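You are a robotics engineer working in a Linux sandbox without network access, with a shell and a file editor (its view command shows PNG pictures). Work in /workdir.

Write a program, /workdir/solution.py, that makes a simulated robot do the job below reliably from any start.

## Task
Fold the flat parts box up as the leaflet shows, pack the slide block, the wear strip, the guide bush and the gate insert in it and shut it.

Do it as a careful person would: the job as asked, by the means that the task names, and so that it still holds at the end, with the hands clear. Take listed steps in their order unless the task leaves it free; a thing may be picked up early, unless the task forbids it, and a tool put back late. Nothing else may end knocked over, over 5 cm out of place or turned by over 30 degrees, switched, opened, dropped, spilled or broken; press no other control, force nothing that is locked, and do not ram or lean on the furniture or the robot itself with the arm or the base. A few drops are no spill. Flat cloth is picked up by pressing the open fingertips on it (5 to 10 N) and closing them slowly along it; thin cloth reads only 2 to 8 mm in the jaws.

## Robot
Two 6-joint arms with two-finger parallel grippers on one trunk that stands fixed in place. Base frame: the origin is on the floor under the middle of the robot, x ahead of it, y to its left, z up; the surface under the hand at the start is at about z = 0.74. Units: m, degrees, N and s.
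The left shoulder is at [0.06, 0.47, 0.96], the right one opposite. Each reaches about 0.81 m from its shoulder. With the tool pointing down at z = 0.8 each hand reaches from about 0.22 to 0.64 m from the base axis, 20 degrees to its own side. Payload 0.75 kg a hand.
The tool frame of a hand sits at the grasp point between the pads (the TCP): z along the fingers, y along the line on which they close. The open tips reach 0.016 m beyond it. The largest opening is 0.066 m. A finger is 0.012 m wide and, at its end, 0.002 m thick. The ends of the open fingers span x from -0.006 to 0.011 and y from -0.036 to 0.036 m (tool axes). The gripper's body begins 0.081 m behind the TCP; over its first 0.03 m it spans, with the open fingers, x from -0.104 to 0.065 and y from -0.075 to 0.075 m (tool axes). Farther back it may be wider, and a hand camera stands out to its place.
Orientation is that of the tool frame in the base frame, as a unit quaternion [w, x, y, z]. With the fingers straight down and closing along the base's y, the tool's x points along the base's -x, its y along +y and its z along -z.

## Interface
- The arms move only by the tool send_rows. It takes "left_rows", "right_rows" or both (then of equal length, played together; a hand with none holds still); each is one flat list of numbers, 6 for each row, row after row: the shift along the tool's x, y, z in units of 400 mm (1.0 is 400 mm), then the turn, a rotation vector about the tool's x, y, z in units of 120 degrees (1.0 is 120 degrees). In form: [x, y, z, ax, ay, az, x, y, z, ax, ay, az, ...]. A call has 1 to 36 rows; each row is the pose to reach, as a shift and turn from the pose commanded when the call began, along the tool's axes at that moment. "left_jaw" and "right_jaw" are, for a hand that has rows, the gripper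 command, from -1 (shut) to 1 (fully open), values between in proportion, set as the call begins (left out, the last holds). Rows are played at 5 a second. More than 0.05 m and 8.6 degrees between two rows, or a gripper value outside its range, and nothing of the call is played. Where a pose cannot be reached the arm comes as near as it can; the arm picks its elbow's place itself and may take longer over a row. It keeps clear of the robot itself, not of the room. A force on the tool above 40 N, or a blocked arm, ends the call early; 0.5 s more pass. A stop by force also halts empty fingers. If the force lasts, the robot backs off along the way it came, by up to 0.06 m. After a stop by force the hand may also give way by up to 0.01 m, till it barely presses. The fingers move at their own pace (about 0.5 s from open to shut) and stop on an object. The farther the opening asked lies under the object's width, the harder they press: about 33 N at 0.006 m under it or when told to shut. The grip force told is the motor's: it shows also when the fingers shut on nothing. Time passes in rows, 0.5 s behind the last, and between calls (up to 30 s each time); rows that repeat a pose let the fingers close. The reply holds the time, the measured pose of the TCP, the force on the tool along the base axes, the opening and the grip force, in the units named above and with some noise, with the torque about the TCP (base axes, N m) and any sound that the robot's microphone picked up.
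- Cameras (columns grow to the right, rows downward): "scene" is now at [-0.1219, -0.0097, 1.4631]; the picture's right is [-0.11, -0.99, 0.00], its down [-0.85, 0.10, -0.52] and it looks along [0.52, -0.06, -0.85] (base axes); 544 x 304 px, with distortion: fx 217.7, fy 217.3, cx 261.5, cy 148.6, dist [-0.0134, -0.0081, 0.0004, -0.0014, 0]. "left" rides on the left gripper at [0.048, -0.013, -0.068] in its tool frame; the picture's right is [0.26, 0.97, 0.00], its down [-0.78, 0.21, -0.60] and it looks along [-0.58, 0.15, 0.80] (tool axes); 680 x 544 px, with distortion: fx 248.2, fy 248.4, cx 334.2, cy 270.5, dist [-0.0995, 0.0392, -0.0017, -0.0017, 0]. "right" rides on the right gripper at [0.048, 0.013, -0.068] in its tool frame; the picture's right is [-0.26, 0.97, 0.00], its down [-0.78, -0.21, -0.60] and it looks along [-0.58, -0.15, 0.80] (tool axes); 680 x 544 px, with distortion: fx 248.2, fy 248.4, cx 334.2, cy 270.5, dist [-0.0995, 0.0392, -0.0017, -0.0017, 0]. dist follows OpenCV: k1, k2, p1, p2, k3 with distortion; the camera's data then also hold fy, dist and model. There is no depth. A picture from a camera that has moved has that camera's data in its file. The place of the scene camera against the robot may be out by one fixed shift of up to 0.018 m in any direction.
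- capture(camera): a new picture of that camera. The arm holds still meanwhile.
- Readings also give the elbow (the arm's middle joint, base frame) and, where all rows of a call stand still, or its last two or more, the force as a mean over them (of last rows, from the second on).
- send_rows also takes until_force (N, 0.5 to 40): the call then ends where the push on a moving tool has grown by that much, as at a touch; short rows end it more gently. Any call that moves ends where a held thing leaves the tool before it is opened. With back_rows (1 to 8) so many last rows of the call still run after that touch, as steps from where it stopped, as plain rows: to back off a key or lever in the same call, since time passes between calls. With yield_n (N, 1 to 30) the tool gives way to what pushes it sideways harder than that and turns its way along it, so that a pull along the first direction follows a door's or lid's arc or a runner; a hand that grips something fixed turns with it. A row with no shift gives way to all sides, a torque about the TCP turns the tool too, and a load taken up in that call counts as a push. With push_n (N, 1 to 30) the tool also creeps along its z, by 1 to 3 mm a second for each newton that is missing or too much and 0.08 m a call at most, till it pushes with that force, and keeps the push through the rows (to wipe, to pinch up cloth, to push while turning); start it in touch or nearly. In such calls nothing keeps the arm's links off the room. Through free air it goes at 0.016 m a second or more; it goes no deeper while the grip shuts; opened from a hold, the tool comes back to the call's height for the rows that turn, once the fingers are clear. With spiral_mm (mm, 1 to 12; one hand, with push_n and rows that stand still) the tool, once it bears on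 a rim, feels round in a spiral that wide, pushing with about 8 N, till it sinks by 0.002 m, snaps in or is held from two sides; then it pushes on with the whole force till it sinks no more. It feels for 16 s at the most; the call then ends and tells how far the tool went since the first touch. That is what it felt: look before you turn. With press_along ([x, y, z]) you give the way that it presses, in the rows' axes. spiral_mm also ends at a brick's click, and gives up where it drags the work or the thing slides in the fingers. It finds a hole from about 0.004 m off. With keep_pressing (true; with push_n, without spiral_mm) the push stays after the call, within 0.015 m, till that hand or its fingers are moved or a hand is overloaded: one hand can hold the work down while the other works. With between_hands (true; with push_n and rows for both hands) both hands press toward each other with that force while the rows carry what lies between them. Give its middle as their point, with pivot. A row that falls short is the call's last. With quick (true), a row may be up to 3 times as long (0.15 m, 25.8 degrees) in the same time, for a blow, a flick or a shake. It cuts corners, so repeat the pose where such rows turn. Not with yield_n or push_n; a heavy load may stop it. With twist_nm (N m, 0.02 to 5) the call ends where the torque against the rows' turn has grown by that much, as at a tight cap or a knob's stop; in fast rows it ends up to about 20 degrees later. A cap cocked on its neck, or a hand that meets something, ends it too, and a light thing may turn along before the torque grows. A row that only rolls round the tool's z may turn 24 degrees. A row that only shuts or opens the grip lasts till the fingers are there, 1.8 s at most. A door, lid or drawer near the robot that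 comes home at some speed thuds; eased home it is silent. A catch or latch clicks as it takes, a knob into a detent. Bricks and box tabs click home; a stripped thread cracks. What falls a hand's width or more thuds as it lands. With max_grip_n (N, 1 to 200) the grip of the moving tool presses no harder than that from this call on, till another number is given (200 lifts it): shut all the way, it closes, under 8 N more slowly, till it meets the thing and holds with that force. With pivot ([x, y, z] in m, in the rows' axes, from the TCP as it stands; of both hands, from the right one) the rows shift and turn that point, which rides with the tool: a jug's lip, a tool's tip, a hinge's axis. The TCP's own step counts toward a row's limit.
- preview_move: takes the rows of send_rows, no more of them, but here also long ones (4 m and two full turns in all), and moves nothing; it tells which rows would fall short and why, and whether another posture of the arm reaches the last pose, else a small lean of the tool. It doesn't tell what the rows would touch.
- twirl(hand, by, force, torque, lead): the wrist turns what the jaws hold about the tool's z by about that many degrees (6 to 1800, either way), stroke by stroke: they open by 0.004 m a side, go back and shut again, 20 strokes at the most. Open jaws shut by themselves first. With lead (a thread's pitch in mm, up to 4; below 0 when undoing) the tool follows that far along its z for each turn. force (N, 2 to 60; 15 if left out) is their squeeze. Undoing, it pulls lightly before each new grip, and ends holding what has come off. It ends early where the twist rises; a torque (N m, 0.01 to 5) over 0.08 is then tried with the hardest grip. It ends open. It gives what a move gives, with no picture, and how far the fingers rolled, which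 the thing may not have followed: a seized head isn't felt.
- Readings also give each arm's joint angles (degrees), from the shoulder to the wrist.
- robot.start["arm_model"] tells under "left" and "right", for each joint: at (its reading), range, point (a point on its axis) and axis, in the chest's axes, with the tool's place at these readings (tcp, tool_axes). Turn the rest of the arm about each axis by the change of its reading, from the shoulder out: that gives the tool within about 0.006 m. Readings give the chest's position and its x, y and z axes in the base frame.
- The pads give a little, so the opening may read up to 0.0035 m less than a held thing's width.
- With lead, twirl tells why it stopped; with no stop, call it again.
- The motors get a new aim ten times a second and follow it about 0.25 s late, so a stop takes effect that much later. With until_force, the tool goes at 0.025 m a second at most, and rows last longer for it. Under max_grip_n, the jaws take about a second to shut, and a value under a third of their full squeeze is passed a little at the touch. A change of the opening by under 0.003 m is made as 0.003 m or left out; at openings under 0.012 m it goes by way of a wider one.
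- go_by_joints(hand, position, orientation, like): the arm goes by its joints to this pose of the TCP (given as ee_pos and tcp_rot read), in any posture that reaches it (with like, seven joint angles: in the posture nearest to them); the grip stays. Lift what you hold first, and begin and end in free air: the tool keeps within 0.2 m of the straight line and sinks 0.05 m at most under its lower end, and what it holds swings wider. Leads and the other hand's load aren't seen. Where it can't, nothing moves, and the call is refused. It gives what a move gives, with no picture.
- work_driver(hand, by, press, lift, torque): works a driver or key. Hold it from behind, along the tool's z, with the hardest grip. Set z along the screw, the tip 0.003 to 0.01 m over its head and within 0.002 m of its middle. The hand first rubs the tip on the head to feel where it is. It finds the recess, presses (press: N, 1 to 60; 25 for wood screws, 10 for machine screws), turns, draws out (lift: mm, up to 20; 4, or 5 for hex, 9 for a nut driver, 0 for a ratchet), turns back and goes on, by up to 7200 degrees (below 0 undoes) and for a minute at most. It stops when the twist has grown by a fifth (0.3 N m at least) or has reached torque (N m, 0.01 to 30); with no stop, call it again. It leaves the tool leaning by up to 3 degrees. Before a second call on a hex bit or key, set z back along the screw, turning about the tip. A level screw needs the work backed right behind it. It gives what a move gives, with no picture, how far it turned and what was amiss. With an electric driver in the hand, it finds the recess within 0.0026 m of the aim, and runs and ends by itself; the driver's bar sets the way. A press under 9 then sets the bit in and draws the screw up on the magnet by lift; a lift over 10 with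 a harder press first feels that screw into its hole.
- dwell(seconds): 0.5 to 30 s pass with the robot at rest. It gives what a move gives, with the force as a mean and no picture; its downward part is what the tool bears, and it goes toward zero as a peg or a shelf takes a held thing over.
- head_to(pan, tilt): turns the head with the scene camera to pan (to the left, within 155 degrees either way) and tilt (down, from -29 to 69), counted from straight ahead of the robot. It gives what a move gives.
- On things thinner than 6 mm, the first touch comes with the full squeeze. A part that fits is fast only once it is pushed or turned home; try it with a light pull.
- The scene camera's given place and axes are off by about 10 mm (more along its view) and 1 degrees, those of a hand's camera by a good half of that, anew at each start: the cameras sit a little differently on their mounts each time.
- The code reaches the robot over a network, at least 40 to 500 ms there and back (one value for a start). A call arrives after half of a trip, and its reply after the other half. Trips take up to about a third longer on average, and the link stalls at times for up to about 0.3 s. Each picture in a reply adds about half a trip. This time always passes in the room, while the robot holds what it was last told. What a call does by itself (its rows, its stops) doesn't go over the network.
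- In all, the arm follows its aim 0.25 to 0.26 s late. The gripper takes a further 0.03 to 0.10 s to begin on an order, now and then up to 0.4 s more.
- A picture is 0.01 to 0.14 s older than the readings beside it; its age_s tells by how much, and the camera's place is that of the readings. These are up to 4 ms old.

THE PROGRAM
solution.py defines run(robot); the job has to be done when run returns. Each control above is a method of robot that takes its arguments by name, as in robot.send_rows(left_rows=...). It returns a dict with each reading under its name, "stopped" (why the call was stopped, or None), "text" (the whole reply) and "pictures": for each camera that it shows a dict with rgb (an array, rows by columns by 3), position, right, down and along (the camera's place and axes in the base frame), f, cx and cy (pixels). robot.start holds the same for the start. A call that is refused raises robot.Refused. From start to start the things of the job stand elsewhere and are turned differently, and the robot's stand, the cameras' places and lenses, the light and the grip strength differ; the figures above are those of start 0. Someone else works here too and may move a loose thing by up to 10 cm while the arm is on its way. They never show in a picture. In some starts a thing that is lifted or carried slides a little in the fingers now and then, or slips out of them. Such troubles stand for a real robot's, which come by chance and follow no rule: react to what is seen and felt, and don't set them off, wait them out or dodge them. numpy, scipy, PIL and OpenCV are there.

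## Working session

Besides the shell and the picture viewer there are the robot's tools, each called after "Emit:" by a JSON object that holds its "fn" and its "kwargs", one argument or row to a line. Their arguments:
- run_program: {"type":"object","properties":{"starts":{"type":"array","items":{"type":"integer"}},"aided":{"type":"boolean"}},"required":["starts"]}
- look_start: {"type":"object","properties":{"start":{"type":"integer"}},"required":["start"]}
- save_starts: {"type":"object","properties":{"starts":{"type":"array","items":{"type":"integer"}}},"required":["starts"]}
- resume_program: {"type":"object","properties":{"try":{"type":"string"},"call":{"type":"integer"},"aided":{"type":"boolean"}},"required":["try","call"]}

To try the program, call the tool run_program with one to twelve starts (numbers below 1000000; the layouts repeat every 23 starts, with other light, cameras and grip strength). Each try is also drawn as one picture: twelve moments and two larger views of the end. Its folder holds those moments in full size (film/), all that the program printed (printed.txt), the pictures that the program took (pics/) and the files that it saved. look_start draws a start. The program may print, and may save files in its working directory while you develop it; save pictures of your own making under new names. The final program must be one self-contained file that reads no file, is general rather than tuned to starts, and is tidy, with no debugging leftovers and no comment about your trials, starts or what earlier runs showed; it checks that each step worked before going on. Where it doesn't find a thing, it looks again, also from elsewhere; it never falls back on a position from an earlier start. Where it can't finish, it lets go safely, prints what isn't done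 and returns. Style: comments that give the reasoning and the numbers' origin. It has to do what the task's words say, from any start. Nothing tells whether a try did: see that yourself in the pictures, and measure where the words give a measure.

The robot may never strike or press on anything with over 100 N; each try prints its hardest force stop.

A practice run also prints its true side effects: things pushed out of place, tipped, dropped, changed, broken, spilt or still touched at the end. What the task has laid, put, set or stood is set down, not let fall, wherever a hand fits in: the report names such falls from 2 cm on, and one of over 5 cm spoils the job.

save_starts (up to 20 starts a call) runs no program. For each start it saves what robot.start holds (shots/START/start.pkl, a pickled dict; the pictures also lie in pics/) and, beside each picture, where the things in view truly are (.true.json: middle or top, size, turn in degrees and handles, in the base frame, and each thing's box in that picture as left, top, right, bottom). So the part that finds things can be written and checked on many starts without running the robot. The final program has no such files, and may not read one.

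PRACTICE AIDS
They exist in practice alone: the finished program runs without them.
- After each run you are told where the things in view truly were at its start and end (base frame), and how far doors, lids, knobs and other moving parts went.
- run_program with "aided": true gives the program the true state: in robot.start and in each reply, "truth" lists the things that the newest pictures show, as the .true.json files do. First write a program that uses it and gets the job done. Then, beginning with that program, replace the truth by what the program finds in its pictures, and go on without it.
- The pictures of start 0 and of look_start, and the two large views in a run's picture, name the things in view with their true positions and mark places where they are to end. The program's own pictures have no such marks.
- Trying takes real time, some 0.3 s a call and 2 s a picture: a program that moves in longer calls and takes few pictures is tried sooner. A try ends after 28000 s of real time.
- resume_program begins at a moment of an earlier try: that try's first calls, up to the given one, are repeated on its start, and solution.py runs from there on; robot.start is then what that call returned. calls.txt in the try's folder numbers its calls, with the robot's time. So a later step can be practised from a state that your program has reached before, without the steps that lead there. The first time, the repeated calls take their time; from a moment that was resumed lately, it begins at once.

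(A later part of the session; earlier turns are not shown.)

```bash
cd /workdir && head -12 runs/083_start134/log.txt | cut -c1-250; grep -c "" runs/083_start13*/log.txt | head -0; grep -l REFUSED runs/08[0-3]*/log.txt; grep -h "PACK FAILED" runs/083*/log.txt | cut -c1-150
```

```text
STEP 0 find the box call 0 t=0 real 0
   search 0.52
0.99 0.88 0.98 0.80 0.98 0.97 0.97 0.74    REFUSED go_by_joints it found no way there; nothing moved
   search 0.53
0.99 0.88 0.98 0.80 0.97 0.97 0.97 0.75    REFUSED go_by_joints it found no way there; nothing moved
   search 0.52
0.98 0.99 0.82 0.96 0.92 0.97 0.97 0.97 0.87 right zero [-0.  -0.1 -0.1  2.9 -0.3 -1.5] mount [-6.2  3.8  2.4] [ 0.3  0.2 -0. ] finger px 0.18 box 292.3 -242.1 -62.55
0.99 0.91 0.92 0.97 0.95 0.99 0.97 1.00 0.72 left zero [ 0.6 -0.2  0.1 -0.5 -2.9  1.9] mount [2.8 3.4 4.9] [-0.4 -0.3 -0.2] finger px 0.27 box 298.1 -248.2 -63.97
   search 0.52
OFF [ 4.1 -1.2  0. ] scene err [-34.5 -15.   12.7] [0.6 1.  0.4]
  seen 125 fit 0.98 err -0 -0 -1   | [298.1 -248.2 y-63.0]
STEP 1 raise the right side call 126 t=199 real 296
runs/083_start134/log.txt
PACK FAILED slide block the slide block is not in the box {'name': 'slide block', 'centre': [0.334, 0.039, 0.749], 'size': [0.05, 0.032, 0.018], 'yaw'
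PACK FAILED slide block the slide block is not in the box {'name': 'slide block', 'centre': [0.423, -0.107, 0.756], 'size': [0.05, 0.032, 0.018], 'yaw
PACK FAILED wear strip the wear strip is not in the box {'name': 'wear strip', 'centre': [0.363, 0.032, 0.755], 'size': [0.054, 0.028, 0.016], 'yaw': 
PACK FAILED slide block the slide block is not in the box {'name': 'slide block', 'centre': [0.386, -0.113, 0.759], 'size': [0.05, 0.032, 0.018], 'yaw
PACK FAILED wear strip the wear strip is not in the box {'name': 'wear strip', 'centre': [0.386, 0.049, 0.748], 'size': [0.054, 0.028, 0.016], 'yaw': 
PACK FAILED guide bush the guide bush is not in the box {'name': 'guide bush', 'centre': [0.21, 0.274, 0.758], 'size': [0.036, 0.036, 0.018], 'yaw': -
PACK FAILED gate insert the gate insert was not found {'name': 'gate insert', 'centre': [0.308, -0.028, 0.914], 'size': [0.034, 0.034, 0.017], 'yaw': 
```

```bash
cd /workdir && grep -n "slide(" src/*.py | grep -v "def \|attempt" | cut -c1-140; grep -h -A2 "STOP.*left the tool" runs/08[013]*/log.txt | grep -v "^--" | cut -c1-110 | head -50; sed -n '/STEP 13/,/STEP 14/p' runs/083_start125/log.txt | grep -v "^  parts\|seen" | cut -c1-150 | head -60
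```

```text
src/j_roll.py:47:        self.hands.slide(self.arm, [Push(self.straddle(*row), self.box.frame[:3, 1] * push) for row in rows], **options)
src/j_roll.py:113:                    hands.slide(self.arm, [Push(self.straddle(y, z, 0, 9, 27), -Z * 10) for z in (19, 17, 15, 14, 14)])
src/j_roll.py:115:                    hands.slide(self.arm, [self.straddle(y, z, 0, 9, 27) for z in (13, 13, 17, 22, 26)], jaw=12 * MM, max_
src/m_shut.py:34:        self.hands.slide(self.arm, path)
src/m_shut.py:61:            hands.slide(arm, [goal] * 2, jaw=opening)
src/m_shut.py:65:            hands.slide(arm, line(arm.aim, goal, 5 * MM) + [goal], jaw=opening)
src/m_shut.py:68:                hands.slide(arm, [self.pinch(89, lid, flap)[0] for lid in lids])
src/m_shut.py:87:        hands.slide(arm, [self.behind(*self.DOWN[-1], arm.width, press=force) for force in (4, 6, 6)])
   STOP stops so far: 2, the hardest at 40 N / stopped in row 7 (right hand): the held thing left the tool; th
  MISHAP stopped in row 7 (right hand): the held thing left the tool; the commanded pose is now the measured o
  seen 445 fit 0.32 doubt 2.2 err -10 15 1 IW+46 WRONG | [422.0 -291.1 y-142.0] RS=82 LS=83 WT=2 IW=17 RBE=82 
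   STOP stops so far: 1, the hardest at 40 N / stopped in row 4 (right hand): the held thing left the tool; th
      B[-69.5  18.9] A[-57.9  19.1] w11.6 [ 3.6 -3.6  0.8]
      B[-69.3  19.2] A[-61.3  19.2] w8.0 [ 3.8 -3.6  0.8]
   STOP stops so far: 1, the hardest at 40 N / stopped in row 5 (right hand): the held thing left the tool; th
     pinch  [  4.3  -8.  -10.2] 25.6
      [ 3.2 -6.9 -9.5] [ -6.6 -10.5   2.6]
   STOP stopped in row 6 (right hand): the held thing left the tool; the commanded pose is now the measured on
  MISHAP stopped in row 6 (right hand): the held thing left the tool; the commanded pose is now the measured o
  seen 388 fit 0.36 doubt 2.2 err -7 9 0 IW-17 WRONG | [391.6 -294.7 y-148.0] RS=82 LS=82 IW=16 RBE=80 LBE=83 
   STOP stopped in row 8 (right hand): the held thing left the tool; the commanded pose is now the measured on
      B[-80.1  47.1] A[-45.8  47.6] w34.3 [ 2.7 -5.6 -0.1]
      B[-71.   38.1] A[-45.8  39.1] w25.2 [ 2.8 -5.5 -0. ]
   STOP stops so far: 1, the hardest at 40 N / stopped in row 4 (right hand): the held thing left the tool; th
      B[-70.9  19.6] A[-60.1  19.7] w10.8 [ 3.2 -4.9 -0.2]
      B[-70.   19.7] A[-61.9  19.7] w8.1 [ 3.2 -5.1 -0.2]
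   STOP stops so far: 2, the hardest at 40 N / stopped in row 4 (right hand): the held thing left the tool; th
      B[-69.1  18.8] A[-58.6  18.9] w10.5 [ 3.4 -5.9  2. ]
      B[-68.4  19.2] A[-60.3  19.2] w8.1 [ 3.3 -6.1  2. ]
   STOP stops so far: 2, the hardest at 40 N / stopped in row 5 (left hand): the held thing left the tool; the
  MISHAP stopped in row 5 (left hand): the held thing left the tool; the commanded pose is now the measured on
  seen 960 fit 0.89 err -0 -0 -0   | [330.7 -100.0 y-155.0]
   STOP stops so far: 2, the hardest at 40 N / stopped in row 4 (right hand): the held thing left the tool; th
     pinch  [ 4.4 -8.4 -9.6] 27.3
      [  3.8  -8.5 -11.3] [ -6.2 -11.2   2. ]
   STOP stops so far: 2, the hardest at 40 N / stopped in row 6 (right hand): the held thing left the tool; th
  MISHAP stopped in row 6 (right hand): the held thing left the tool; the commanded pose is now the measured o
  seen 884 fit 0.41 doubt 2.6 err 14 -32 1 FLAP+69 WRONG | [325.1 -89.7 y-163.0] RS=89 LS=90 FW=90 WT=82 IW=98
   STOP stops so far: 1, the hardest at 40 N / stopped in row 3 (right hand): the held thing left the tool; th
      B[-70.6  54.2] A[-36.3  55.9] w34.4 [ 2.7 -5.9  0.3]
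      B[-69.4  35.9] A[-48.5  36.6] w20.9 [ 2.9 -5.9  0.3]
   STOP stops so far: 1, the hardest at 40 N / stopped in row 4 (right hand): the held thing left the tool; th
      B[-70.2  18.2] A[-59.4  18.3] w10.8 [ 1.4 -5.5 -0.7]
      B[-70.  19.] A[-61.8  19. ] w8.2 [ 1.1 -5.5 -0.7]
   STOP stops so far: 1, the hardest at 45 N / stopped in row 6 (right hand): the held thing left the tool; th
  MISHAP stopped in row 6 (right hand): the held thing left the tool; the commanded pose is now the measured o
  seen 339 fit 0.47 doubt 1.8 err -6 7 0 IW+31 WRONG | [422.8 -311.0 y-140.0] RS=83 LS=82 WT=3 IW=18 RBE=80 LB
   STOP stopped in row 5 (right hand): the held thing left the tool; the commanded pose is now the measured on
  MISHAP stopped in row 5 (right hand): the held thing left the tool; the commanded pose is now the measured o
  seen 495 fit 0.95 doubt 0.6 err 1 -0 -0   | [288.8 -278.6 y-67.0] RS=89 LS=91 FW=90 WT=82 IW=97 RBE=82 LBE=8
   STOP stopped in row 6 (left hand): the held thing left the tool; the commanded pose is now the measured one
  MISHAP stopped in row 6 (left hand): the held thing left the tool; the commanded pose is now the measured on
  seen 830 fit 0.94 err 1 -1 0   | [331.6 -103.0 y-156.0]
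   STOP stops so far: 1, the hardest at 40 N / stopped in row 7 (left hand): the held thing left the tool; the
  MISHAP stopped in row 7 (left hand): the held thing left the tool; the commanded pose is now the measured on
  seen 683 fit 0.84 err 0 0 -0   | [328.5 -101.9 y-155.0]
   STOP stopped in row 5 (left hand): the held thing left the tool; the commanded pose is now the measured one
  MISHAP stopped in row 5 (left hand): the held thing left the tool; the commanded pose is now the measured on
STEP 13 pack the slide block call 687 t=1157 real 1737
   left ease 6 room 8 w 32 lean 22
   width 31.9 [-3.2 -3.6 -0.9]
  DROP slide block row 7 of 17 from [-142.  -107.3  103. ] to [-135.6 -115.9   28. ] tilt 90 [0.4, 0.065, 0.768]
  MISHAP sabotage
  truly [401.3  63.2 768. ] 90
  fallen 0.69 [405.1  67.3 768.4] tilt 69
  shove [400.5  63.5 783.3] [-32.9 -12.    0. ] merit 20.0
   press [-1.4 -0.9 -8.1]
   left ease 6 room 7 w 32 lean 22
  MISHAP a finger has come down on something beside the slide block
   left ease 9 room 2 w 32 lean 28
  MISHAP a finger has come down on something beside the slide block
  shove [373.7  29.7 759.4] [-26.8  22.5  -0. ] merit 20.0
   press [ -1.2   4.4 -12.8]
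   left ease 9 room 2 w 32 lean 28
  MISHAP a finger has come down on something beside the slide block
   left ease 9 room 2 w 32 lean 28
  MISHAP a finger has come down on something beside the slide block
  shove [366.4  30.9 759.4] [-32.9  12.   -0. ] merit 20.0
   press [ -1.5   5.9 -12. ]
   left ease 9 room 2 w 32 lean 28
  MISHAP a finger has come down on something beside the slide block
   left ease 9 room 2 w 32 lean 28
  MISHAP a finger has come down on something beside the slide block
  shove [357.   32.4 759.4] [-32.9  12.   -0. ] merit 20.0
   press [  0.3   3.2 -12.5]
   right ease 12 room 7 w 32 lean 16
   width 36.2 [-0.1 -2.4 -1.9]
  MISHAP the jaws hold more than the slide block
   right ease 10 room 7 w 32 lean 16
  MISHAP a finger has come down on something beside the slide block
  shove [343.8  37.7 759.4] [-35.   0.  -0.] merit 20.0
   press [ 0.5 -0.7 -5.6]
PACK FAILED slide block the slide block is not in the box {'name': 'slide block', 'centre': [0.334, 0.039, 0.749], 'size': [0.05, 0.032, 0.018], 'yaw'
STEP 14 pack the wear strip call 1060 t=1830 real 2970
```

```bash
cd /workdir && sed -n '/STEP 14/,/STEP 15/p' runs/083_start132/log.txt | grep -v "^  parts\|seen\|press" | cut -c1-140 | head -64
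```

```text
STEP 14 pack the wear strip call 1383 t=2316 real 5918
   left ease 3 room 3 w 28 lean 34
   width 27.6 [-2.1  1.   0.1]
  DROP wear strip row 6 of 23 from [-180.6 -203.8   75.5] to [-197.  -215.6   18. ] tilt 20 [0.414, 0.142, 0.758]
  MISHAP sabotage
   left ease 3 room 3 w 28 lean 34
  MISHAP a finger has come down on something beside the wear strip
   left ease 3 room 3 w 28 lean 34
  MISHAP a finger has come down on something beside the wear strip
  shove [411.9 145.1 768. ] [-17.5 -30.3  -0. ] merit 20.0
   left ease 3 room 3 w 28 lean 34
   STOP stops so far: 1, the hardest at 40 N / stopped in row 1 (left hand): the force on the tool passed its limit at 40 N (the readings ar
  MISHAP stopped in row 1 (left hand): the force on the tool passed its limit at 40 N (the readings are from after the stop); the commanded 
   left ease 3 room 3 w 28 lean 34
   STOP stops so far: 2, the hardest at 57 N / stopped in row 1 (left hand): the force on the tool passed its limit at 57 N (the readings ar
  MISHAP stopped in row 1 (left hand): the force on the tool passed its limit at 57 N (the readings are from after the stop); the commanded 
  shove [412.2 143.3 757.4] [ -6.1 -34.5  -0. ] merit 20.0
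   left ease 3 room 3 w 28 lean 34
   STOP stops so far: 3, the hardest at 57 N / stopped in row 1 (left hand): the force on the tool passed its limit at 46 N (the readings ar
  MISHAP stopped in row 1 (left hand): the force on the tool passed its limit at 46 N (the readings are from after the stop); the commanded 
   left ease 3 room 3 w 28 lean 34
   STOP stops so far: 4, the hardest at 57 N / stopped in row 1 (left hand): the force on the tool passed its limit at 50 N (the readings ar
  MISHAP stopped in row 1 (left hand): the force on the tool passed its limit at 50 N (the readings are from after the stop); the commanded 
  shove [416.6 143.2 757.4] [ -6.1 -34.5  -0. ] merit 20.0
   left ease 3 room 3 w 28 lean 34
   STOP stops so far: 5, the hardest at 57 N / stopped in row 1 (left hand): the force on the tool passed its limit at 42 N (the readings ar
  MISHAP stopped in row 1 (left hand): the force on the tool passed its limit at 42 N (the readings are from after the stop); the commanded 
   left ease 3 room 3 w 28 lean 34
   STOP stops so far: 6, the hardest at 57 N / stopped in row 1 (left hand): the force on the tool passed its limit at 40 N (the readings ar
  MISHAP stopped in row 1 (left hand): the force on the tool passed its limit at 40 N (the readings are from after the stop); the commanded 
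  shove [415.2 142.4 768. ] [ -6.1 -34.5  -0. ] merit 20.0
   left ease 3 room 3 w 28 lean 34
   width 27.6 [1.2 0.6 2.8]
  DROP wear strip row 6 of 18 from [-108.3 -132.4   98.5] to [-131.1 -144.     8. ] tilt 0 [0.386, 0.049, 0.748]
  MISHAP sabotage
PACK FAILED wear strip the wear strip is not in the box {'name': 'wear strip', 'centre': [0.386, 0.049, 0.748], 'size': [0.054, 0.028, 0.016
STEP 15 pack the guide bush call 1737 t=2848 real 6514
```

```bash
cd /workdir; sed -n 40,52p src/j_roll.py; sed -n 84,129p src/j_roll.py; f=$(grep -l "STOP stopped in row 8 (right hand): the held" runs/08[013]*/log.txt | head -1); grep -B6 -A8 "STOP stopped in row 8 (right hand): the held" $f | cut -c1-120
```

```text
    def ease(self):
        rolling = [self.straddle(*self.under_wall(angle), opening) for angle, opening in ((20, 66), (55, 66), (84, 66), (84, 34))]
        rolling.append(self.straddle(-73, 17, 0, 10, 27))
        return min(self.arm.path_ease(rolling), self.hands.left.ease(self.ridge(-62)), holding_grip(self.hands, self.box).ease)

    def play(self, rows, push=0, **options):
        self.hands.slide(self.arm, [Push(self.straddle(*row), self.box.frame[:3, 1] * push) for row in rows], **options)
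        log('    ', peek(self.hands, self.arm), fing(self.arm, self.box), self.hands.left.lag() / MM)  #DBG

    def raise_wall(self, hold):
        hands, start = self.hands, self.box.folds["front"] / DEG
        y, z, tilt = self.under_wall(start)
        self.play([(y + 1, z, 0, w, 27) for z, w in ((42, 30), (38, 27), (34, 25), (30, 24))], 1, jaw=20 * MM, max_grip_n=10)
        self.play([(-77, z, 0, w, 27) for z, w in ((26, 22), (22, 20), (18, 18), (17, 16))], 1, jaw=12 * MM, max_grip_n=15)
        self.play([(-72.8, 17, 0, 10, 27)] * 4, jaw=0, max_grip_n=25)
        if not 5 * MM < self.arm.width < 14 * MM:
            raise Mishap("the inner wall did not come down between the fingers")

    def wall(self):
        """Where the outer finger, and so the wall that it squeezes, stands now."""
        return carry(inverse(self.box.frame) @ self.arm.tool, finger(1, self.arm.width))[1] / MM

    def lock(self):
        """The squeeze has brought the tabs over their slots; a press of some 17 N on the wall's top sends them home.

        The inner finger's friction would hold the inner wall up, so that hand slides down the wall meanwhile."""
        hands, left = self.hands, self.hands.left
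        T, clicks = self.ridge(self.wall() + 6), hands.clicks
        hands.move(left, raised(backed(T, 50 * MM), 30 * MM), step=25 * MM, jaw=0)
        for _ in range(4):
            try:
                # Each press may shift the box by a few millimetres, and the wall's top is only 8 mm wide.
                y = self.wall()
                T = self.ridge(y + 6)
                hands.move(left, raised(T, 8 * MM))
                hands.settle(left)
                hands.play(left, [Push(raised(T, -0.1 * MM * force), -Z * force) for force in (0, 6, 12, 16, 19, 21, 21)])
                log('     pressed', peek(hands, left), '%.1f' % (self.arm.width / MM), left.force, left.lag() / MM)  #DBG
                for squeeze in (4, 7):
                    hands.set_jaws(self.arm, 0, squeeze)
                    log('     eased', peek(hands, left), '%.1f' % (self.arm.width / MM), left.force, left.lag() / MM)  #DBG
                    hands.slide(self.arm, [Push(self.straddle(y, z, 0, 9, 27), -Z * 10) for z in (19, 17, 15, 14, 14)])
                    log('     slid', peek(hands, left), fing(self.arm, self.box), left.force, self.arm.force)  #DBG
                    hands.slide(self.arm, [self.straddle(y, z, 0, 9, 27) for z in (13, 13, 17, 22, 26)], jaw=12 * MM, max_grip_n=FULL_GRIP)
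                    log('     opened', peek(hands, left), fing(self.arm, self.box), left.force)  #DBG
                    if hands.clicks >= clicks + 2:
                        break
                hands.play(left, [Push(T, -Z * force) for force in (16, 10, 3)])
            except Mishap as why:
                print("pressing again:", why)
            if hands.clicks >= clicks + 2:
                break
            hands.set_jaws(self.arm, 0, 25)
        hands.move(left, backed(T, 20 * MM), raised(backed(T, 80 * MM), 40 * MM), step=20 * MM)

    def leave(self):
        self.hands.set_jaws(self.arm, 22 * MM)
        self.hands.move(self.arm, raised(self.arm.aim, 0.12), step=15 * MM)
  seen 617 fit 0.81 doubt 1.7 err -1 -1 0 LBE-3  | [367.7 -168.3 y-81.0] RS=80 LS=92 FW=82 WT=5 IW=67 RBE=82 LBE=89 RFE=
      B[-78.9  49.7] A[-23.1  84.9] w66.0 [ 2.2 -4.9 -0.2]
      B[-79.4  49.8] A[-30.3  80.9] w58.1 [ 2.2 -4.9 -0.2]
      B[-78.6  49.2] A[-34.2  77.5] w52.7 [ 2.3 -5.3 -0.4]
      B[-82.4  47.7] A[-39.1  75.1] w51.3 [ 2.2 -5.4 -0.3]
      B[-82.6  47.1] A[-39.5  74.3] w51.0 [ 2.2 -5.4 -0.3]
   STOP stopped in row 8 (right hand): the held thing left the tool; the commanded pose is now the measured one
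      B[-80.1  47.1] A[-45.8  47.6] w34.3 [ 2.7 -5.6 -0.1]
      B[-71.   38.1] A[-45.8  39.1] w25.2 [ 2.8 -5.5 -0. ]
      B[-67.1  28.9] A[-50.4  29.5] w16.7 [ 2.7 -5.5  0.2]
      B[-66.7  27.5] A[-52.4  27.9] w14.3 [ 2.5 -5.8  0.1]
  MISHAP the inner wall did not come down between the fingers
  seen 641 fit 0.93 doubt 0.7 err 0 -0 0 WT+7 IW-7 RFE+5  | [359.7 -187.3 y-80.0] RS=82 LS=83 FW=52 WT=28 IW=76 RBE=82 L
 slide to [365.0 -170.0 y-78.0] RS
   route room 35 of 15
```

```bash
cd /workdir; ls; wc -l src/*.py; cat dev/final.py; cat dev/sub.py
```

```text
dev
pics
runs
shots
solution.py
src
start0
   100 src/a_head.py
   150 src/b_box.py
   109 src/c_view.py
   321 src/d_arm.py
   172 src/e_see.py
    85 src/f_survey.py
    77 src/g_follow.py
    72 src/h_bench.py
   271 src/i_fold.py
   129 src/j_roll.py
   308 src/k_pack.py
    89 src/m_shut.py
   528 src/n_job.py
  2411 total
#!/usr/bin/env python3
# final.py : build the tidy solution.py from src/
import glob,re,subprocess
parts=[]
for f in sorted(glob.glob('/workdir/src/[a-y]_*.py')):
    parts.append(''.join(l for l in open(f) if not l.rstrip().endswith('#DBG')).strip('\n'))
s=re.sub(r'\n{4,}','\n\n\n','\n\n\n'.join(parts))+'\n'
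open('/workdir/solution.py','w').write(s)
compile(s,'solution.py','exec')
print(len(s.split('\n')),'lines; longest',max(map(len,s.split('\n'))))
for w in ('log(','peek','DBG','truth','open('):
    for l in s.split('\n'):
        if re.search(r'(?<![\w.])'+re.escape(w),l): print('LEFT:',l)
print(subprocess.run('python3 -m pyflakes /workdir/solution.py',shell=True,capture_output=True,text=True))
def sub(f,a,b,n=1):
    f='/workdir/'+f; s=open(f).read(); assert s.count(a)>=1,(f,a); open(f,'w').write(s.replace(a,b) if n==0 else s.replace(a,b,n))
```

```bash
cd /workdir; cat src/d_arm.py
```

```text
# ---------------------------------------------------------------- the arms
# Link sizes and joint ranges follow from robot.start["arm_model"].
UPPER_ARM, ELBOW_SET, FOREARM, HAND = 0.3059, 11.31 * DEG, 0.300, 0.1997
RANGES = np.radians([[-175, 175], [-104, 70], [2, 178], [-175, 175], [-105, 126], [-175, 175]])
# Friction leaves each joint this far short of its aim, and gravity pulls it this far beyond it
# for each metre that the hand stands out from it (aim against reading, over free moves).
DEAD_BAND = np.radians([0.1, 0.75, 0.35, 0.17, 0.25, 0.17])
SAG = np.radians([0, 2.5, 1.7, 1.0, 1.0, 0])
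# The servos' stiffness (N m a radian), from the readings while pressing on the table.
STIFFNESS = np.array([43, 265, 227, 10.4, 37, 10.4])
# The robot's own deck overhangs the table, and the arms stop 30 mm short of it (mapped with preview_move).
DECK_EDGE, DECK_TOP, DECK_GAP = 0.15, 0.82, 30 * MM
OPEN = 66 * MM
FULL_GRIP = 200
LONGEST_ROW = (45 * MM, 8 * DEG)
# Middle of a fingertip's end in tool axes, the jaws shut; the end is 10 mm wide.
TIP = np.array([3.2, 0, 16]) * MM


def finger(side, opening=OPEN):
    """End of the inner face of the finger on the tool's +y (1) or -y (-1) side."""
    return TIP + Y * side * opening / 2


def placed(point, R, at=TIP):
    """Tool pose with axes R that brings the tool point `at` to a point."""
    return pose(R, point - R @ at)


def raised(T, height):
    return pose(None, Z * height) @ T


def backed(T, distance):
    return T @ pose(None, -Z * distance)


def heading(angle):
    return np.array([np.cos(angle), np.sin(angle), 0])


def leaning(tilt, toward, y):
    """Tool axes with the hand leaning from upright toward a level direction."""
    return axes(-Z * np.cos(tilt) - unit(toward) * np.sin(tilt), y)


# Corners of the gripper's body and of the wrist behind it, from the robot's description.
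BODY = np.array([(x, y, z) for x in (-0.104, 0.065) for y in (-0.075, 0.075) for z in (-0.081, -0.111)]
                + [(x, y, -HAND) for x in (-0.04, 0.04) for y in (-0.04, 0.04)])


def hand_balls(T, opening):
    """The hand as spheres (centres, radii): slide rail, brackets, wrist and the tapering fingers."""
    balls = [(0, y, -100, 26) for y in (-50, -25, 0, 25, 50)] + [(-50, 0, -110, 30), (-78, 0, -110, 30), (45, 0, -88, 25)]
    balls += [(0, 0, z, 40) for z in (-140, -180, -220)]
    balls += [(x, s * (opening / MM / 2 + r), z, r) for s in (1, -1)
              for x, z, r in ((3, 10, 4), (2, -5, 8), (0, -25, 13), (0, -50, 18), (0, -70, 20))]
    balls = np.array(balls) * MM
    return carry(T, balls[:, :3]), balls[:, 3]


OPEN_HAND = hand_balls(np.eye(4), OPEN)


def deck_room(T):
    centres = carry(T, OPEN_HAND[0])
    return (np.hypot((centres[:, 0] - DECK_EDGE).clip(0), (centres[:, 2] - DECK_TOP).clip(0)) - OPEN_HAND[1]).min() - DECK_GAP


def clearance(T, opening, points):
    centres, radii = hand_balls(T, opening)
    return (np.linalg.norm(centres[:, None] - points, axis=2) - radii[:, None]).min()


class Push:
    """A tool pose in which the tool point `at` also presses with a force (N, base axes)."""

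    def __init__(self, T, force=(0, 0, 0), at=TIP):
        self.T, self.force, self.at = T, np.asarray(force, float), at


def between(A, B, share):
    return pose(A[:3, :3] @ turn(share * rotvec_of(A[:3, :3].T @ B[:3, :3])), A[:3, 3] + share * (B[:3, 3] - A[:3, 3]))


def apart(A, B):
    return np.linalg.norm(A[:3, 3] - B[:3, 3]), np.linalg.norm(rotvec_of(A[:3, :3].T @ B[:3, :3]))


def line(A, B, step=10 * MM):
    """Poses from just after A to B, a step (or 0.6 degrees for each of its mm) apart."""
    shift, angle = apart(A, B)
    n = int(max(shift / step, angle / min(7 * DEG, step * 10)) + 0.999) or 1
    return [between(A, B, k / n) for k in range(1, n + 1)]


class Arm:
    """One arm: its kinematics, what calibration found, and what it was last told."""

    def __init__(self, name):
        self.name = name
        self.side = 1 if name == "left" else -1
        self.shoulder = np.array([0.06, 0.47 * self.side, 0.96])
        g = self.side
        view = np.column_stack([[0.256 * g, 0.9667, 0], [-0.7757, 0.2055 * g, -0.5968], [-0.577, 0.1526 * g, 0.8024]])
        self.mount = pose(Rotation.from_matrix(view).as_matrix(), [0.0475, -0.0127 * g, -0.0673])
        self.zero_errors = np.zeros(6)   # true joint angles less their readings
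        self.mount_error = np.zeros(6)
        self.lead = np.zeros(6)          # how far the aim is set ahead, against friction
        self.trim = np.zeros(6)
        self.told = self.goal = self.aim = self.aim_joints = self.joints = self.read_pose = self.force = self.width = None

    def forward(self, q):
        g = -self.side
        R = turn(Z * g * q[0])
        elbow = self.shoulder + R @ turn(Y * (q[1] + ELBOW_SET)) @ Z * UPPER_ARM
        R = R @ turn(Y * (q[1] + q[2]))
        wrist = elbow + R[:, 2] * FOREARM
        R = R @ turn(Z * g * q[3]) @ turn(Y * q[4]) @ turn(Z * g * q[5])
        return pose(R, wrist + R[:, 2] * HAND)

    def jacobian(self, q, at):
        """Shift of a tool point (rows 0 to 2) and turn of the tool (3 to 5) for each joint."""
        T = self.forward(q)
        moved = [self.forward(q + 1e-4 * e) for e in np.eye(6)]
        return np.column_stack([np.r_[carry(M, at) - carry(T, at), rotvec_of(M[:3, :3] @ T[:3, :3].T)] for M in moved]) / 1e-4

    def give(self, push, direction):
        """How far (m) a newton along a direction moves the pressing point against the servos."""
        return np.sum((direction @ self.jacobian(self.reach(push.T), push.at)[:3]) ** 2 / STIFFNESS)

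    def solve(self, T):
        """True joint angles for a tool pose, elbow up and wrist bent down; None if out of reach."""
        g = -self.side
        w = T[:3, 3] - T[:3, 2] * HAND - self.shoulder
        d = np.linalg.norm(w)
        if not 0.1 < d < UPPER_ARM + FOREARM - 0.2 * MM:
            return None
        heading, pitch = np.arctan2(w[1], w[0]), np.arctan2(np.hypot(w[0], w[1]), w[2])
        q2 = pitch - np.arccos((UPPER_ARM ** 2 + d * d - FOREARM ** 2) / (2 * UPPER_ARM * d)) - ELBOW_SET
        q3 = pitch + np.arccos((FOREARM ** 2 + d * d - UPPER_ARM ** 2) / (2 * FOREARM * d)) - q2
        M = (turn(Z * heading) @ turn(Y * (q2 + q3))).T @ T[:3, :3]
        return np.array([g * heading, q2, q3, g * np.arctan2(M[1, 2], M[0, 2]), np.arccos(np.clip(M[2, 2], -1, 1)),
                         g * np.arctan2(M[2, 1], -M[2, 0])])

    def reach(self, T):
        q = self.solve(T)
        if q is None:
            raise Mishap(f"the {self.name} hand cannot reach {np.round(T[:3, 3], 3)}")
        return q

    def ease(self, T):
        """How far (radians) a pose keeps from the joints' stops, the stretched elbow and wrist, and the deck (2 mm a degree)."""
        q = self.solve(T)
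        if q is None:
            return -1.0
        q = q - self.zero_errors
        return min((q - RANGES[:, 0]).min(), (RANGES[:, 1] - q).min(), q[2] - 22 * DEG, q[4] - 8 * DEG,
                   deck_room(self.forward(q)) * DEG / (2 * MM))

    def path_ease(self, path):
        """The least ease along a path; none if a joint would have to flip on the way."""
        ease = min(self.ease(T) for T in path)
        if ease > 0 and np.abs(np.diff([self.solve(T) for T in path], axis=0)).max() > 150 * DEG:
            return -1.0
        return ease

    def read(self, reply):
        w, x, y, z = reply[self.name + "_tcp_rot"]
        self.read_pose = pose(Rotation.from_quat([x, y, z, w]).as_matrix(), reply[self.name + "_ee_pos"])
        self.joints = np.radians(np.delete(reply[self.name + "_joint angles"], 2))
        self.force = np.array(reply.get(self.name + "_mean force", reply[self.name + "_force"]))
        self.width = reply[self.name + "_width"]

    def corrected(self, joints, read_pose, zero_errors):
        return self.forward(joints + zero_errors) @ inverse(self.forward(joints)) @ read_pose

    @property
    def tool(self):
        """Where the tool truly is."""
        return self.corrected(self.joints, self.read_pose, self.zero_errors)

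    @property
    def camera(self):
        return self.tool @ self.mount @ nudge(self.mount_error)

    def lag(self, at=TIP):
        """From where a tool point is to where it was sent."""
        return carry(self.aim, at) - carry(self.tool, at)

    def restart(self):
        """Drop the last aim and go on from where the hand stands."""
        self.aim, self.aim_joints = self.tool, self.joints + self.zero_errors
        self.goal, self.lead, self.trim = Push(self.aim), np.zeros(6), np.zeros(6)

    def order_for(self, goal):
        """The pose to ask for so that the tool, coming from its last aim, truly gets to a pose or Push."""
        self.goal = goal if isinstance(goal, Push) else Push(goal)
        T = self.goal.T
        q = self.reach(T)
        if self.aim_joints is not None:
            self.lead = np.clip(self.lead + 4 * (q - self.aim_joints), -DEAD_BAND, DEAD_BAND)
        self.aim, self.aim_joints = T, q
        levers = -self.jacobian(q, -0.09 * Z)[2]
        strain = self.goal.force @ self.jacobian(q, self.goal.at)[:3] / STIFFNESS
        # Pressing down takes the arm's weight off its joints, and with it part of their friction.
        lead = self.lead * np.clip(1 + self.goal.force[2] / 40, 0.5, 1)
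        return self.forward(q - self.zero_errors - SAG * levers + strain + lead + self.trim)

    def correct(self, at):
        """Shift the joints' aims by what the readings still lack; a degree counts as a millimetre."""
        tool = self.tool
        weights = np.r_[[1 / MM] * 3, [1 / DEG] * 3]
        J = self.jacobian(self.aim_joints, at) * weights[:, None]
        miss = np.r_[carry(self.aim, at) - carry(tool, at), rotvec_of(self.aim[:3, :3] @ tool[:3, :3].T)] * weights
        lack = np.linalg.solve(J.T @ J + np.eye(6) / DEG ** 2, J.T @ miss)
        off = np.abs(lack) * np.linalg.norm(J, axis=0) > 0.4
        pulling = self.lead * np.sign(lack) > 0.5 * DEAD_BAND
        self.trim = np.clip(self.trim + lack * (off & pulling), -1.5 * DEG, 1.5 * DEG)
        self.lead = np.where(off & ~pulling, DEAD_BAND * np.sign(lack), self.lead)


class Hands:
    """Sends the moves of both arms and keeps their readings."""

    def __init__(self, robot):
        self.robot = robot
        self.left, self.right = self.arms = Arm("left"), Arm("right")
        self.clicks = 0
        self.take(robot.start)
        for arm in self.arms:
            arm.told = arm.read_pose
            arm.restart()

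    def take(self, reply):
        self.reply = reply
        self.clicks += reply["text"].count("click")
        for arm in self.arms:
            arm.read(reply)

    def send(self, control, arm, order, **call):
        """Make a call that ends at the pose `order`, and keep track of the pose that the robot counts the next rows from."""
        try:
            self.take(control(**call))
        except self.robot.Refused as refusal:
            arm.restart()
            raise Mishap(f"refused: {refusal}")
        arm.told, stopped = order, self.reply["stopped"]
        if stopped or "out of reach" in self.reply["text"]:
            log('   STOP', news(self.reply))  #DBG
            # A stop makes both hands hold where they stand; a pose out of reach, only the one.
            for each in self.arms if stopped else [arm]:
                each.told = each.read_pose
            arm.restart()
            raise Mishap(stopped or "out of reach")

    def go(self, arm, T):
        """Travel through free air, by the joints."""
        arm.trim = np.zeros(6)
        order = arm.order_for(T)
        x, y, z, w = Rotation.from_matrix(order[:3, :3]).as_quat()
        self.send(self.robot.go_by_joints, arm, order, hand=arm.name, position=order[:3, 3].tolist(), orientation=[w, x, y, z],
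                  like=np.insert(np.degrees(arm.aim_joints), 2, 0).tolist())

    def play(self, arm, path, jaw=None, **options):
        """Play tool poses or Pushes at five a second; the jaws get their new opening as the first begins."""
        orders = [arm.told]
        try:
            for goal in path:
                last, new = orders[-1], arm.order_for(goal)
                n = 1 + int(max(np.divide(apart(last, new), LONGEST_ROW)))
                orders += [between(last, new, (i + 1) / n) for i in range(n)]
        except Mishap:
            arm.restart()
            raise
        if jaw is not None:
            options[arm.name + "_jaw"] = float(np.clip(2 * jaw / OPEN - 1, -1, 1))
        for first in range(1, len(orders), 36):
            steps = [inverse(arm.told) @ order for order in orders[first:first + 36]]
            options[arm.name + "_rows"] = [float(r) for T in steps for r in (*T[:3, 3] / 0.4, *rotvec_of(T[:3, :3]) / (120 * DEG))]
            self.send(self.robot.send_rows, arm, orders[first + len(steps) - 1], **options)

    def slide(self, arm, path, **options):
        """Like play, where card is meant to slide out of the jaws: the robot's stop for that is passed over."""
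        for _ in range(2):
            try:
                return self.play(arm, path, **options)
            except Mishap as why:
                row = re.search(r"row (\d+).*left the tool", str(why))
                if not row:
                    raise
                path = path[min(int(row[1]), len(path)) - 1:]
                other = self.left if arm is self.right else self.right
                self.play(other, [other.goal])
        self.play(arm, path, **options)

    def move(self, arm, *poses, step=10 * MM, **options):
        """Straight lines through the poses."""
        path = [arm.aim]
        for T in poses:
            path += line(path[-1], T, step)
        self.play(arm, path[1:], **options)

    def set_jaws(self, arm, opening, squeeze=FULL_GRIP):
        self.play(arm, [arm.goal], opening, max_grip_n=squeeze)

    def settle(self, arm, at=TIP, within=1.2 * MM):
        """In free air: work off what friction has left of the last move."""
        for _ in range(4):
            if np.linalg.norm(arm.lag(at)) < within:
                break
            arm.correct(at)
            self.play(arm, [arm.aim])

    def look(self, arm):
        """A picture from a hand; opening the jaws clears the view and lets the arm come to rest."""
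        self.set_jaws(arm, OPEN)
        view = View(self.robot.capture(camera=arm.name)["pictures"][arm.name])
        view.camera = arm.camera
        keep(self, view, arm.name)  #DBG
        return view
```

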